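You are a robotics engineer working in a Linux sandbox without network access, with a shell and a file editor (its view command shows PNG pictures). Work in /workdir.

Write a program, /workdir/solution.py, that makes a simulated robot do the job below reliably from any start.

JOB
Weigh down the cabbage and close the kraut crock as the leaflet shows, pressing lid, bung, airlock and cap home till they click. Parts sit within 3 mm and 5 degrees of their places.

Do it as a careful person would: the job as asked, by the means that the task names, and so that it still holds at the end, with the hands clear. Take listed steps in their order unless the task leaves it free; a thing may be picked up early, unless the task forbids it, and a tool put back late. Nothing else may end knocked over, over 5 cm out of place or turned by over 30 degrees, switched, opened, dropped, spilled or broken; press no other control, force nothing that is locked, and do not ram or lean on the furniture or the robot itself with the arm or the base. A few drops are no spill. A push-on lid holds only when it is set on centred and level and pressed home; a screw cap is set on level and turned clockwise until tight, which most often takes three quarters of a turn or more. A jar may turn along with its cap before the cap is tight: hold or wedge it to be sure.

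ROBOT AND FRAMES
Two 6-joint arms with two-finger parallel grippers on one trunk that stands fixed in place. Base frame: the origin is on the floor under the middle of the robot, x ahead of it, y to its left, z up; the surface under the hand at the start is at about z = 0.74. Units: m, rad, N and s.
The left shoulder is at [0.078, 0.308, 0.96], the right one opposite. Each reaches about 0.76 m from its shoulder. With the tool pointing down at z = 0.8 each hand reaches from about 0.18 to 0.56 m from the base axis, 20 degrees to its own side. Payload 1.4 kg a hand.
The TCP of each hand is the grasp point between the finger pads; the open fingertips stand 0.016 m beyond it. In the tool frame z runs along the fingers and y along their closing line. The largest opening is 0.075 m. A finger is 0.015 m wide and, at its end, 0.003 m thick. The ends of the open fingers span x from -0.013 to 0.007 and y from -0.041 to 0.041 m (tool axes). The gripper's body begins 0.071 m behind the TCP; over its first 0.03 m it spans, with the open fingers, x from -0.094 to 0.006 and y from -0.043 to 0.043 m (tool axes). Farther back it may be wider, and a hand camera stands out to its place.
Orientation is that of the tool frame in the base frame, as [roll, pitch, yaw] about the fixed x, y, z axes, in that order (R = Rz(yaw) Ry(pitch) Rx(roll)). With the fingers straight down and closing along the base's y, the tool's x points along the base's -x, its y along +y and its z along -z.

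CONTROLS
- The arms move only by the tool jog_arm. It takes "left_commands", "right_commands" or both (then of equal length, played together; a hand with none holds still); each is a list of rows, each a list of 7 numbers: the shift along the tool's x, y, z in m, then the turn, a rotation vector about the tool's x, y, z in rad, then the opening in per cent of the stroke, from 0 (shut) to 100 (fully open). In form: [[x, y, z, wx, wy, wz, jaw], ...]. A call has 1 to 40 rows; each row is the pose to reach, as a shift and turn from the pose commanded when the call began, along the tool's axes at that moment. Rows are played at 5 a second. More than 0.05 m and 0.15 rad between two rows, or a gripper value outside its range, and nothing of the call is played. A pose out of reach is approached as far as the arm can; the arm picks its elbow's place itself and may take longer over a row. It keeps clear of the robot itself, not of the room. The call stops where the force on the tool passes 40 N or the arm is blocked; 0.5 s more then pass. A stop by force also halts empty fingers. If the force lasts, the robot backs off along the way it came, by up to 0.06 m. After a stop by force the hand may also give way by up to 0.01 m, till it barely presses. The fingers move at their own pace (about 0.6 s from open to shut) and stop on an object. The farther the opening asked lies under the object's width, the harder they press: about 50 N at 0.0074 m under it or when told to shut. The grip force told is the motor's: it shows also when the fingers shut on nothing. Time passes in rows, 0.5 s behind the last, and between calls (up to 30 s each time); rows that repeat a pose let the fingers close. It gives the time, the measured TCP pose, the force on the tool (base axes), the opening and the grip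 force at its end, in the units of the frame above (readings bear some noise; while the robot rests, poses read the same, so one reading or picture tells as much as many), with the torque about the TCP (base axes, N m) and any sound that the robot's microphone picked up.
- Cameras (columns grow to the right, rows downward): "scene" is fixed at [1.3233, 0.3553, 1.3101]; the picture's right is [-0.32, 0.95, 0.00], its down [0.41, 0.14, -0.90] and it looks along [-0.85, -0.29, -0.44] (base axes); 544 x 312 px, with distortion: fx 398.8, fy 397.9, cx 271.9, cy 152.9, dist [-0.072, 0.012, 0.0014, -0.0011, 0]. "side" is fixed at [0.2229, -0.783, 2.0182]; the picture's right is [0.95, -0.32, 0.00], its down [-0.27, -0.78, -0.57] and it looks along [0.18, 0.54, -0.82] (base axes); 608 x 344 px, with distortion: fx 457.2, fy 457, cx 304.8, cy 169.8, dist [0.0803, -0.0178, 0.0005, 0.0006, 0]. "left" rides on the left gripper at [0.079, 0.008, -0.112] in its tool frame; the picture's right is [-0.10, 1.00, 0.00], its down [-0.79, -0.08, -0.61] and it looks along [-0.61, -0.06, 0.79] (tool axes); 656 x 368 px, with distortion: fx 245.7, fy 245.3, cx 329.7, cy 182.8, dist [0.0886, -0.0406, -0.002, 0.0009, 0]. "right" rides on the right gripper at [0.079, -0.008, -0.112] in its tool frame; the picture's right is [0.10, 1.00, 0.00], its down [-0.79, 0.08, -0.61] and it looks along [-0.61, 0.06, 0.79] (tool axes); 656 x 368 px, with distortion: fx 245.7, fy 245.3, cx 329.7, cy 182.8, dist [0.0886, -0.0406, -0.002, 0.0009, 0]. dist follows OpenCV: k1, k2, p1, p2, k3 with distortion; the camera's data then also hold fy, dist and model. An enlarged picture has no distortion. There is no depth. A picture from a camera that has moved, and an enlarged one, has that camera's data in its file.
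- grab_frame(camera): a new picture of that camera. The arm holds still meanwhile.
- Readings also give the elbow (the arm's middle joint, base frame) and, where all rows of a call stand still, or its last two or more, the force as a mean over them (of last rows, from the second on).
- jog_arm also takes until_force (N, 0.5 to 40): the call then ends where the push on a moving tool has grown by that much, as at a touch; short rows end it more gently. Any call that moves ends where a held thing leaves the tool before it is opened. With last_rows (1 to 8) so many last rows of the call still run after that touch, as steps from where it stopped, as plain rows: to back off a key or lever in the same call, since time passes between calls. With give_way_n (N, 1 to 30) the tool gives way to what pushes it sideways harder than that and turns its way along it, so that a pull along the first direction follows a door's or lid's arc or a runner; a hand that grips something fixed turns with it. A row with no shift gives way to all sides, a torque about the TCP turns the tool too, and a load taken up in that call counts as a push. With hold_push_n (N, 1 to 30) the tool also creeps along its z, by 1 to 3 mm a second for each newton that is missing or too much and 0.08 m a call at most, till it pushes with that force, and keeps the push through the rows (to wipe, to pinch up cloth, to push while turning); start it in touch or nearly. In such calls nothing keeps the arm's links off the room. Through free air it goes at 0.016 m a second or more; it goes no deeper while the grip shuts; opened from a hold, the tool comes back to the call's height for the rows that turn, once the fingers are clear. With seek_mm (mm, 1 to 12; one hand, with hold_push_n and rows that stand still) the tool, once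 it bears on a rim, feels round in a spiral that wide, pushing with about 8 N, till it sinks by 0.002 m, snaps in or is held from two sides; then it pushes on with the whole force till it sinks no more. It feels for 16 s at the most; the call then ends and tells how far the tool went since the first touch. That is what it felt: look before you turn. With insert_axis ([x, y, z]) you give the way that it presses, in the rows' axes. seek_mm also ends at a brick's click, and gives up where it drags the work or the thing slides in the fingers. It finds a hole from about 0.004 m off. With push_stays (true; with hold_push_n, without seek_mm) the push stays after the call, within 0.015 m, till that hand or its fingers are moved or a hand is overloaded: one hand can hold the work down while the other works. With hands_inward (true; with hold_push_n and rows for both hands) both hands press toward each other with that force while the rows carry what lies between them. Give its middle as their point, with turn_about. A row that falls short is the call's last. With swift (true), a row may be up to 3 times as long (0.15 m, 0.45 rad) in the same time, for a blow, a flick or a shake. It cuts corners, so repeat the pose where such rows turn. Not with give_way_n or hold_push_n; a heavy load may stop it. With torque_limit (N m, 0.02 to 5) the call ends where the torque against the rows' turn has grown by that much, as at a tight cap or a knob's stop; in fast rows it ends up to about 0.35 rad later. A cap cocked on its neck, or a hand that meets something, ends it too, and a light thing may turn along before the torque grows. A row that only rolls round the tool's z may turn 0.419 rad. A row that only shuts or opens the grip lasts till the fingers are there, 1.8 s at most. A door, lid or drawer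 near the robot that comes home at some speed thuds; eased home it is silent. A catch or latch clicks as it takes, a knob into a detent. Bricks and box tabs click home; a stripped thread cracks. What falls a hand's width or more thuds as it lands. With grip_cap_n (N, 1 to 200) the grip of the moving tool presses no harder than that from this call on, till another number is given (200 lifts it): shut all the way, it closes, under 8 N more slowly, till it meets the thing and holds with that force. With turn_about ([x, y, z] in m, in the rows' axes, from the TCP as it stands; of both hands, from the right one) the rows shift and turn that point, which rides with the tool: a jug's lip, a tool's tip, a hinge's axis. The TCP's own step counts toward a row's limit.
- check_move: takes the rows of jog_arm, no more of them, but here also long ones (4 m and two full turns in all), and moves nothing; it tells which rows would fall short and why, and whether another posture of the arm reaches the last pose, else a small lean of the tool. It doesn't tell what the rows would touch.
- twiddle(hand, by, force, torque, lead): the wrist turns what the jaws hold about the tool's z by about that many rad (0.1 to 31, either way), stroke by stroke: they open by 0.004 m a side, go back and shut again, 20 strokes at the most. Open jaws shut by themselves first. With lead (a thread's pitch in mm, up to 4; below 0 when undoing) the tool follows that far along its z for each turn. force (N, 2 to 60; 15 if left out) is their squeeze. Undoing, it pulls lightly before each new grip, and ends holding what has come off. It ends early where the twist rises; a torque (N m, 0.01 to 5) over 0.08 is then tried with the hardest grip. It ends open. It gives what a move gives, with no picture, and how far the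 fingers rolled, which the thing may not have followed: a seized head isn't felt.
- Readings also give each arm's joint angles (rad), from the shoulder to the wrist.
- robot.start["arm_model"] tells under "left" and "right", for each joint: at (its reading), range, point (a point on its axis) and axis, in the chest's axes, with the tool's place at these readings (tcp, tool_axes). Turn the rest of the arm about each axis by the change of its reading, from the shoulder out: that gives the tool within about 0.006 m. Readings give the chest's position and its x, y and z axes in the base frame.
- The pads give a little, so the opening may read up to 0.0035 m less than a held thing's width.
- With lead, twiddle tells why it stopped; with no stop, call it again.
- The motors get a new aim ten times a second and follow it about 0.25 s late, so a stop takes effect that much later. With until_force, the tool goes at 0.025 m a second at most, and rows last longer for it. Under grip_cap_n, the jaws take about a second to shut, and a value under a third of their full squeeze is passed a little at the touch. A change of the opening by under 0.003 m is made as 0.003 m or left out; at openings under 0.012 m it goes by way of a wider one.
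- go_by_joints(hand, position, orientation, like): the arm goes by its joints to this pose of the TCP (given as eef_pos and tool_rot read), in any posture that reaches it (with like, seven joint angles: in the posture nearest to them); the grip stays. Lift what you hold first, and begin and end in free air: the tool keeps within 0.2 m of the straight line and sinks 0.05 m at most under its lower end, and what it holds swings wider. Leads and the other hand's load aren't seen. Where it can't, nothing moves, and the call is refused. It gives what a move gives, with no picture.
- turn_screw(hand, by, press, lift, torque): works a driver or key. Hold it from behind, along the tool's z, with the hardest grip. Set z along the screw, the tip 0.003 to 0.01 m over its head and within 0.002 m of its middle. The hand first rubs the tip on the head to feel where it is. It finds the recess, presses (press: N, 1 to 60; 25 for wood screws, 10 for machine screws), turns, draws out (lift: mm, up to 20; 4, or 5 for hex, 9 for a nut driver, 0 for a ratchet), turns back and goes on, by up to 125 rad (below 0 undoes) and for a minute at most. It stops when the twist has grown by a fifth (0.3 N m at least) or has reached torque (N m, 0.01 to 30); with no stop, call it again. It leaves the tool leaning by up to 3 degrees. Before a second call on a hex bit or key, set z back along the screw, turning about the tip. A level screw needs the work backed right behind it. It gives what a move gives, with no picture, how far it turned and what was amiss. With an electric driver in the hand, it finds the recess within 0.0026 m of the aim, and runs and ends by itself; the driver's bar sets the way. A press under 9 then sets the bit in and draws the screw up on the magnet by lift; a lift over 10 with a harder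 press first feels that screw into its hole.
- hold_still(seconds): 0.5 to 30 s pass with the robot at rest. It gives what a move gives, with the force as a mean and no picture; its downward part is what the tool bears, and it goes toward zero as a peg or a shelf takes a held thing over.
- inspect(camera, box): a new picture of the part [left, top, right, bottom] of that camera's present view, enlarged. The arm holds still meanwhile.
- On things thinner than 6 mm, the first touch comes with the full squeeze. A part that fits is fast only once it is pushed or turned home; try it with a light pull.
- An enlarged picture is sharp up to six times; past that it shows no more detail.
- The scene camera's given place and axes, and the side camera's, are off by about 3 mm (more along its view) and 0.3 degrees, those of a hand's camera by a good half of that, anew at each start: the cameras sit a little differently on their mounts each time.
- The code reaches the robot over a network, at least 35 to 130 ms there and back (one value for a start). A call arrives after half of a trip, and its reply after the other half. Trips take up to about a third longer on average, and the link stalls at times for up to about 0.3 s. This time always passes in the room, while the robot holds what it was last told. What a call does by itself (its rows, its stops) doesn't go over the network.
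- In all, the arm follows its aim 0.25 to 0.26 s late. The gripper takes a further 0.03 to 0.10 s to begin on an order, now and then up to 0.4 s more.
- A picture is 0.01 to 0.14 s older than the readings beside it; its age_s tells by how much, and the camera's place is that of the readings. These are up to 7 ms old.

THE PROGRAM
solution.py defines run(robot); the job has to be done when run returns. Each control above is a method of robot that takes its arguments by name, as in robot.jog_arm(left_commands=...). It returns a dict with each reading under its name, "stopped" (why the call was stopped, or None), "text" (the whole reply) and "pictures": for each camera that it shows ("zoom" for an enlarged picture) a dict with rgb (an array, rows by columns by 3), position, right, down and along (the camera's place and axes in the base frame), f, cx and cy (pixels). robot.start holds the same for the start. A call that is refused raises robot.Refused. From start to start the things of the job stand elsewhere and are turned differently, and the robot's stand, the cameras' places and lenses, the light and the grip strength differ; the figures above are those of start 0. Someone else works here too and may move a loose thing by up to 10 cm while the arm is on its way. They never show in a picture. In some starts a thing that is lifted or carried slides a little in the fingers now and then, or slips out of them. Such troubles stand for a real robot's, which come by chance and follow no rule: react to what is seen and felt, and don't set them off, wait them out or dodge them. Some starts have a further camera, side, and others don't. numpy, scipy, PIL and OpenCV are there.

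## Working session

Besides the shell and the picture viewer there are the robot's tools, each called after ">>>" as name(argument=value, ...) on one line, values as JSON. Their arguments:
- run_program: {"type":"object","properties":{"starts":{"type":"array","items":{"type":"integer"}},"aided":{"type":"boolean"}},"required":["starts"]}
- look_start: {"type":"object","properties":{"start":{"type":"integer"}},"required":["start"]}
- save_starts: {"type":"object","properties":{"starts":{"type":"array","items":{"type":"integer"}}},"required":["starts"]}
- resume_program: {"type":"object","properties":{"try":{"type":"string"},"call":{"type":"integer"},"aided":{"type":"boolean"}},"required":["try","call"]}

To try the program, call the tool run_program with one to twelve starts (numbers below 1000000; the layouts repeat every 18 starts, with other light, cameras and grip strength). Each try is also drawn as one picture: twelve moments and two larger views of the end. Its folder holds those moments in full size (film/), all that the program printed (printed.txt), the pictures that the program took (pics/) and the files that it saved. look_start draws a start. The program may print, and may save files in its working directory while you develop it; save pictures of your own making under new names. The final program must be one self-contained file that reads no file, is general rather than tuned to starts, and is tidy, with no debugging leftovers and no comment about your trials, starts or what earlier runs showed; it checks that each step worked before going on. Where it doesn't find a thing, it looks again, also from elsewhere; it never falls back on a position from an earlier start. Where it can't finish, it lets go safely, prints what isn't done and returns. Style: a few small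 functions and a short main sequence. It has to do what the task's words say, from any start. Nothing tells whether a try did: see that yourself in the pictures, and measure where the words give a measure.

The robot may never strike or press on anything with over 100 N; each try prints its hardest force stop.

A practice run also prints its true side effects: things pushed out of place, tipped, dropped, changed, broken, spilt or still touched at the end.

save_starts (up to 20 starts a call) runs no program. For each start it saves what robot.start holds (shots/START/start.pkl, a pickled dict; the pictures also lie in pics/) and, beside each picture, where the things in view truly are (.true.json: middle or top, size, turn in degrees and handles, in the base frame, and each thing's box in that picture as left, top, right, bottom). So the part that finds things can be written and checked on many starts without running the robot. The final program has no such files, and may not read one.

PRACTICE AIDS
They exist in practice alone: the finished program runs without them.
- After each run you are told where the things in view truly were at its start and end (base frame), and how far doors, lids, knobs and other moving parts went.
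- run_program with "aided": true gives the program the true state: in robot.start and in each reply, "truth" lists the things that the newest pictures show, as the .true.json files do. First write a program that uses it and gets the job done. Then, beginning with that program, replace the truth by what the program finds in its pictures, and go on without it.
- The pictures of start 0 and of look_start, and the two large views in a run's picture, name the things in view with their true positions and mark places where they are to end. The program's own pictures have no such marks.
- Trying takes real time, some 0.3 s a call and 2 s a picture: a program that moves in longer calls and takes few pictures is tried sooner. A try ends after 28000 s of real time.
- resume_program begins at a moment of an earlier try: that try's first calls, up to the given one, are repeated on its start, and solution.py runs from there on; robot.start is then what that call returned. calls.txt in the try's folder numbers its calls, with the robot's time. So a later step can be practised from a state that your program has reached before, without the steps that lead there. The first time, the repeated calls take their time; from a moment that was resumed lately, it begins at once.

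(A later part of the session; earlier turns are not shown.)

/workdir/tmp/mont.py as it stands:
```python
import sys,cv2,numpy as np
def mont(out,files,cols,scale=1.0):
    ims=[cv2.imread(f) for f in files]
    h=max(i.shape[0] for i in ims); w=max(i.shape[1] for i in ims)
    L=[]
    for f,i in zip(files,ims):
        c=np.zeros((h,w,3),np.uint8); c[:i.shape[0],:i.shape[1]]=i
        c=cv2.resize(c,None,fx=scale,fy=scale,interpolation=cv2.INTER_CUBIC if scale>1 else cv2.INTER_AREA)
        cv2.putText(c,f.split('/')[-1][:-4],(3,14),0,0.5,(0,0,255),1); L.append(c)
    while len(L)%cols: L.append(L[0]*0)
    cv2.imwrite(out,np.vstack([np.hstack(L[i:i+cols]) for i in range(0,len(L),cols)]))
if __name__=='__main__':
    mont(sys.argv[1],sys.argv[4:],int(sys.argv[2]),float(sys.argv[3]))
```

>>> run_program(starts=[20022,20033,20016,20030,87,89])

```text
start 20022: the program ran to its end; ended at 733 s after 455 calls; force stops 0; side effects: none; picture: runs/040_start20022/film.png
truly, at the start (base frame, m): kraut crock middle [0.555, 0.009, 0.82], turned -99.0 degrees; brine plate middle [0.625, 0.265, 0.762], turned -90.0 degrees; stone weight middle [0.47, 0.351, 0.761], turned 0.0 degrees; stone weight middle [0.47, 0.241, 0.761], turned 0.0 degrees; airlock bell middle [0.49, -0.35, 0.767], turned -90.0 degrees; crock lid middle [0.62, -0.275, 0.762], turned -90.0 degrees; bung middle [0.49, -0.21, 0.758], turned -90.0 degrees; airlock cup middle [0.48, -0.28, 0.783], turned -90.0 degrees; dust cap middle [0.535, -0.405, 0.752], turned -90.0 degrees; crock weights tray middle [0.555, 0.305, 0.747], turned -90.0 degrees
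truly, at the end (base frame, m): kraut crock middle [0.555, 0.009, 0.82], turned -99.0 degrees; brine plate middle [0.555, 0.008, 0.863], turned -117.0 degrees; stone weight middle [0.584, 0.004, 0.866], turned -100.0 degrees; stone weight middle [0.525, 0.015, 0.866], turned 80.0 degrees; airlock bell middle [0.49, -0.35, 0.767], turned -90.0 degrees; crock lid middle [0.555, 0.009, 0.909], turned -40.0 degrees; bung middle [0.556, 0.009, 0.938], turned -71.0 degrees; airlock cup middle [0.48, -0.28, 0.783], turned -90.0 degrees; dust cap middle [0.535, -0.405, 0.752], turned -90.0 degrees; airlock parts tray middle [0.555, -0.305, 0.751], turned -90.0 degrees; crock weights tray middle [0.555, 0.305, 0.747], turned -90.0 degrees; folded blue t-shirt middle [0.549, 0.726, 0.789], turned 90.0 degrees
Looking again, as test drop.
Looking again, as the bung is not where it should be.
Looking again, as the bung is not where it should be.
Looking again, as the bung is not where it should be.
Looking again, as the bung is not where it should be.
Looking again, as the bung is not where it should be.
Looking again, as the bung is not where it should be.
Looking again, as the bung is not where it should be.
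Stopped, as the bung would not go to its place. Not fitted: bung, cup, bell, cap

start 20033: the program ran to its end; ended at 665 s after 428 calls; force stops 0; side effects: none; picture: runs/040_start20033/film.png
truly, at the start (base frame, m): kraut crock middle [0.554, -0.057, 0.82], turned 103.0 degrees; brine plate middle [0.629, 0.173, 0.762], turned -89.0 degrees; stone weight middle [0.474, 0.257, 0.761], turned 1.0 degrees; stone weight middle [0.475, 0.147, 0.761], turned 1.0 degrees; airlock bell middle [0.536, -0.387, 0.767], turned 144.0 degrees; crock lid middle [0.639, -0.311, 0.762], turned -88.0 degrees; bung middle [0.506, -0.251, 0.758], turned -88.0 degrees; airlock cup middle [0.499, -0.321, 0.783], turned -88.0 degrees; dust cap middle [0.559, -0.444, 0.752], turned -88.0 degrees; airlock parts tray middle [0.575, -0.343, 0.751], turned -88.0 degrees; crock weights tray middle [0.559, 0.212, 0.747], turned -89.0 degrees
truly, at the end (base frame, m): kraut crock middle [0.554, -0.057, 0.82], turned 103.0 degrees; brine plate middle [0.554, -0.056, 0.863], turned -112.0 degrees; stone weight middle [0.583, -0.05, 0.866], turned -78.0 degrees; stone weight middle [0.524, -0.063, 0.866], turned 103.0 degrees; airlock bell middle [0.554, -0.057, 0.968], turned -178.0 degrees; crock lid middle [0.554, -0.057, 0.909], turned -41.0 degrees; bung middle [0.554, -0.057, 0.927], turned -69.0 degrees; airlock cup middle [0.554, -0.057, 0.958], turned -49.0 degrees; dust cap middle [0.554, -0.057, 0.994], turned -46.0 degrees; folded blue t-shirt middle [0.599, 0.676, 0.789], turned 90.0 degrees
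Looking again, as test drop.
The crock is weighed down and closed.

start 20016: the program ran to its end; ended at 672 s after 435 calls; force stops 0; side effects: none; picture: runs/040_start20016/film.png
truly, at the start (base frame, m): kraut crock middle [0.554, 0.012, 0.82], turned -135.0 degrees; brine plate middle [0.625, 0.265, 0.762], turned -90.0 degrees; stone weight middle [0.47, 0.351, 0.761], turned 0.0 degrees; stone weight middle [0.47, 0.241, 0.761], turned 0.0 degrees; airlock bell middle [0.491, -0.308, 0.767], turned -176.0 degrees; crock lid middle [0.598, -0.253, 0.762], turned -86.0 degrees; bung middle [0.464, -0.197, 0.758], turned -86.0 degrees; airlock cup middle [0.459, -0.267, 0.783], turned -86.0 degrees; dust cap middle [0.521, -0.388, 0.752], turned -86.0 degrees; crock weights tray middle [0.555, 0.305, 0.747], turned -90.0 degrees
truly, at the end (base frame, m): kraut crock middle [0.554, 0.012, 0.82], turned -135.0 degrees; brine plate middle [0.555, 0.012, 0.863], turned -124.0 degrees; stone weight middle [0.575, -0.009, 0.866], turned -132.0 degrees; stone weight middle [0.531, 0.034, 0.866], turned 47.0 degrees; airlock bell middle [0.555, 0.012, 0.968], turned -142.0 degrees; crock lid middle [0.554, 0.012, 0.909], turned -40.0 degrees; bung middle [0.554, 0.012, 0.927], turned -69.0 degrees; airlock cup middle [0.554, 0.012, 0.958], turned -59.0 degrees; dust cap middle [0.554, 0.012, 0.994], turned -43.0 degrees; airlock parts tray middle [0.535, -0.287, 0.751], turned -86.0 degrees; crock weights tray middle [0.555, 0.305, 0.747], turned -90.0 degrees; folded blue t-shirt middle [0.549, 0.726, 0.789], turned 90.0 degrees
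Looking again, as the plate is not where it should be.
Looking again, as test drop.
The crock is weighed down and closed.

start 20030: the program ran to its end; ended at 751 s after 513 calls; force stops 0; side effects: none; picture: runs/040_start20030/film.png
truly, at the start (base frame, m): kraut crock middle [0.608, 0.06, 0.82], turned 44.0 degrees; brine plate middle [0.675, 0.315, 0.762], turned -90.0 degrees; stone weight middle [0.52, 0.401, 0.761], turned 0.0 degrees; stone weight middle [0.52, 0.291, 0.761], turned 0.0 degrees; airlock bell middle [0.54, -0.3, 0.767], turned -90.0 degrees; crock lid middle [0.67, -0.225, 0.762], turned -90.0 degrees; bung middle [0.54, -0.16, 0.758], turned -90.0 degrees; airlock cup middle [0.53, -0.23, 0.783], turned -90.0 degrees; dust cap middle [0.585, -0.355, 0.752], turned -90.0 degrees; crock weights tray middle [0.605, 0.355, 0.747], turned -90.0 degrees
truly, at the end (base frame, m): kraut crock middle [0.608, 0.06, 0.82], turned 44.0 degrees; brine plate middle [0.607, 0.06, 0.863], turned -115.0 degrees; stone weight middle [0.629, 0.038, 0.866], turned -136.0 degrees; stone weight middle [0.587, 0.083, 0.866], turned 44.0 degrees; airlock bell middle [0.609, 0.06, 0.968], turned -54.0 degrees; crock lid middle [0.608, 0.06, 0.909], turned -14.0 degrees; bung middle [0.608, 0.06, 0.927], turned -70.0 degrees; airlock cup middle [0.609, 0.06, 0.958], turned -66.0 degrees; dust cap middle [0.609, 0.06, 0.994], turned -27.0 degrees
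Looking again, as test drop.
The crock is weighed down and closed.

start 87: the program ran to its end; ended at 645 s after 403 calls; force stops 0; side effects: none; picture: runs/040_start87/film.png
truly, at the start (base frame, m): kraut crock middle [0.561, 0.084, 0.82], turned 57.0 degrees; brine plate middle [0.675, 0.315, 0.762], turned -90.0 degrees; stone weight middle [0.52, 0.401, 0.761], turned 0.0 degrees; stone weight middle [0.52, 0.291, 0.761], turned 0.0 degrees; airlock bell middle [0.535, -0.324, 0.767], turned -123.0 degrees; crock lid middle [0.67, -0.225, 0.762], turned -90.0 degrees; bung middle [0.54, -0.16, 0.758], turned -90.0 degrees; airlock cup middle [0.53, -0.23, 0.783], turned -90.0 degrees; dust cap middle [0.585, -0.355, 0.752], turned -90.0 degrees; crock weights tray middle [0.605, 0.355, 0.747], turned -90.0 degrees
truly, at the end (base frame, m): kraut crock middle [0.561, 0.084, 0.82], turned 57.0 degrees; brine plate middle [0.562, 0.084, 0.863], turned -114.0 degrees; stone weight middle [0.586, 0.067, 0.866], turned -123.0 degrees; stone weight middle [0.535, 0.101, 0.866], turned 57.0 degrees; airlock bell middle [0.561, 0.083, 0.968], turned -77.0 degrees; crock lid middle [0.561, 0.084, 0.909], turned -29.0 degrees; bung middle [0.561, 0.084, 0.927], turned -66.0 degrees; airlock cup middle [0.561, 0.084, 0.958], turned -60.0 degrees; dust cap middle [0.561, 0.084, 0.994], turned -17.0 degrees
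Looking again, as test drop.
The crock is weighed down and closed.

start 89: the program ran to its end; ended at 650 s after 433 calls; force stops 0; side effects: none; picture: runs/040_start89/film.png
truly, at the start (base frame, m): kraut crock middle [0.554, -0.057, 0.82], turned 103.0 degrees; brine plate middle [0.629, 0.173, 0.762], turned -89.0 degrees; stone weight middle [0.474, 0.257, 0.761], turned 1.0 degrees; stone weight middle [0.475, 0.147, 0.761], turned 1.0 degrees; airlock bell middle [0.536, -0.387, 0.767], turned 144.0 degrees; crock lid middle [0.639, -0.311, 0.762], turned -88.0 degrees; bung middle [0.506, -0.251, 0.758], turned -88.0 degrees; airlock cup middle [0.499, -0.321, 0.783], turned -88.0 degrees; dust cap middle [0.559, -0.444, 0.752], turned -88.0 degrees; crock weights tray middle [0.559, 0.212, 0.747], turned -89.0 degrees
truly, at the end (base frame, m): kraut crock middle [0.554, -0.057, 0.82], turned 103.0 degrees; brine plate middle [0.554, -0.056, 0.863], turned -113.0 degrees; stone weight middle [0.584, -0.049, 0.866], turned -75.0 degrees; stone weight middle [0.525, -0.063, 0.866], turned 103.0 degrees; airlock bell middle [0.553, -0.057, 0.968], turned -177.0 degrees; crock lid middle [0.554, -0.057, 0.909], turned -40.0 degrees; bung middle [0.554, -0.057, 0.927], turned -69.0 degrees; airlock cup middle [0.554, -0.057, 0.958], turned -49.0 degrees; dust cap middle [0.554, -0.057, 0.994], turned -44.0 degrees; folded blue t-shirt middle [0.599, 0.676, 0.789], turned 90.0 degrees; airlock parts tray middle [0.575, -0.343, 0.751], turned -88.0 degrees; folded blue t-shirt middle [0.583, 0.675, 0.769], turned 91.0 degrees
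Looking again, as test drop.
The crock is weighed down and closed.
```

```bash
cd /workdir && grep -h "TEST DROP" runs/040*/log.txt | tr '\n' ' '; echo; grep -A9 "TEST DROP" runs/040_start20022/log.txt | cut -c1-120; grep -h "placed" runs/040*/log.txt | cut -c1-70 | paste - - ; n=$(grep -A9 "TEST DROP" runs/040_start20022/log.txt | grep "sight bung" | head -1 | sed 's/^\[\([0-9]*\)\].*/\1/'); python3 tmp/mont.py tmp/m.png 2 1 runs/040_start20022/v${n}_*
```

```text
[217] TEST DROP lid [350] TEST DROP bung [282] TEST DROP lid [72] TEST DROP plate [217] TEST DROP bung [73] TEST DROP plate 
[350] TEST DROP bung
[353] TROUBLE test drop
[353] checkpoint recovering
[360] spot [555.5  -0.6 739.6] 0.720 0.816 0.182
[361] crock shift [-1.1  1.4 -2.1]
[363] survey
[365] survey cup 0.68 [ 473.4 -291.1  744.1] bell 0.83 [ 482.4 -360.8  744.8] cap 0.89 [ 526.8 -415.7  744.6]
[365] plan bung right 45.0 0.032 6.6 [556.6  -2.1 915.1]
[368] sight bung [10.1  8.6  4.2] [ 0.2 -0.1  0.1] 0.319 0.254
[368] TROUBLE the bung is not where it should be
[92] placed plate [ 0.6  0.1 -0. ] [0.1 0.1 0. ]	[141] placed stone [-0.8  1.6 -0. ] [0.3 0.6 0.3]
[191] placed stone [ 0.6 -1.1 -0. ] [-0.7 -1.2  0.4]	[192] placed stone [-0.7  1.5 -0. ] [0.2 0.6 0.3]
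[372] placed bell [ 0.4 -0.6  0.1] [-0.1  0.3 -0.1]	[77] placed plate [ 0.2 -1.4 -0. ] [-0.1  0.1  0. ]
[131] placed stone [-1.4  1.5 -0. ] [ 0.5 -0.2 -0.1]	[181] placed stone [-0.3 -0.1 -0. ] [ 0.2  0.6 -0.1]
[232] placed stone [ 1.1 -2.2 -0. ] [-0.7  0.2 -0.1]	[233] placed stone [ 1.3  2.  -0. ] [ 0.4 -0.3  0. ]
[280] placed stone [-0.4  0.5 -0. ] [ 0.2  0.6 -0.4]	[281] placed stone [ 0.5 -0.6 -0. ] [-1.1 -0.7 -0.5]
[91] placed plate [-0.8 -0.4 -0. ] [-0.3 -0.3 -0.1]	[146] placed stone [ 0.4  1.4 -0. ] [ 0.2  0.5 -1. ]
[197] placed stone [ 0. -2. -0.] [-0.1 -0.7  0. ]	[198] placed stone [ 0.5  1.9 -0. ] [ 0.2  0.5 -0.7]
[258] placed stone [0.4 1.4 0. ] [-0.6  0.3  0.1]	[259] placed stone [ 0.2 -0.3 -0. ] [-0.9 -0.3  0.6]
[456] placed bell [0.6 0.1 0. ] [-0.1  0.  -0.6]	[124] placed plate [ 0.7  1.  -0. ] [-0.  -0.1  0.2]
[188] placed stone [-0.7  0.  -0.1] [-1.7 -0.6 -0.7]	[250] placed stone [-0.3  0.9 -0. ] [ 0.2  0.6 -0.7]
[251] placed stone [-0.8 -0.8 -0. ] [-0.5 -0.7 -1.9]	[393] placed bell [-0.2 -0.5  0.1] [ 0.   0.1 -2.3]
[80] placed plate [ 0.5  1.  -0. ] [-0.2 -0.  -0. ]	[116] placed stone [-0.4  1.1 -0. ] [ 0.2  0.8 -0.6]
[158] placed stone [-0.2 -0.4 -0. ] [-0.6 -0.7 -0.7]	[159] placed stone [-0.4  0.9 -0. ] [ 0.1  0.8 -0.7]
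[347] placed bell [-0.2 -0.   0. ] [ 0.2 -0.1 -1.7]	[131] placed plate [ 0.6  0.  -0. ] [-0.  -0.2  0.1]
[198] placed stone [-0.   0.2  0. ] [-0.4 -1.2 -0.3]	[263] placed stone [-0.2 -0.1 -0. ] [ 0.3  0.7 -0.8]
[264] placed stone [ 0.1  0.4 -0. ] [-0.4 -0.8  0.4]	[400] placed bell [-0.8 -0.2  0.1] [ 0.4 -0.4  0.2]
```

View /workdir/tmp/m.png

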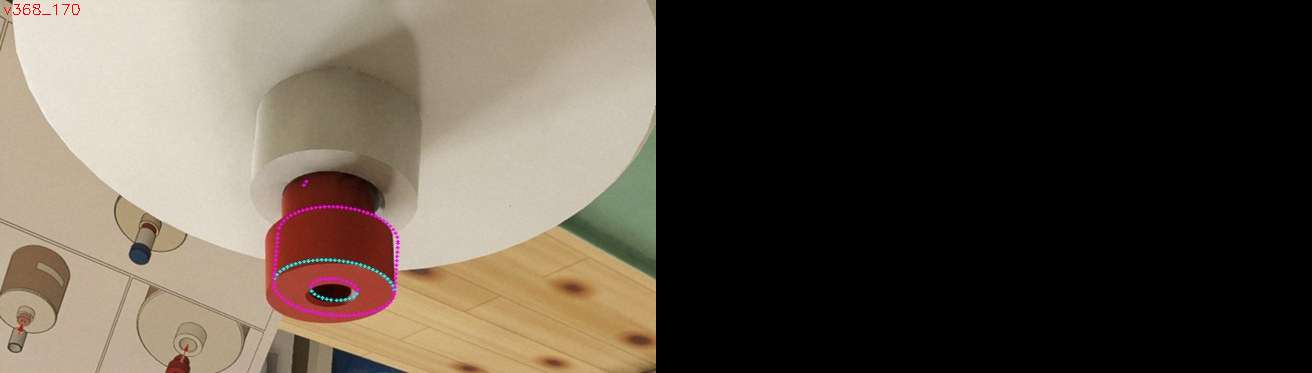

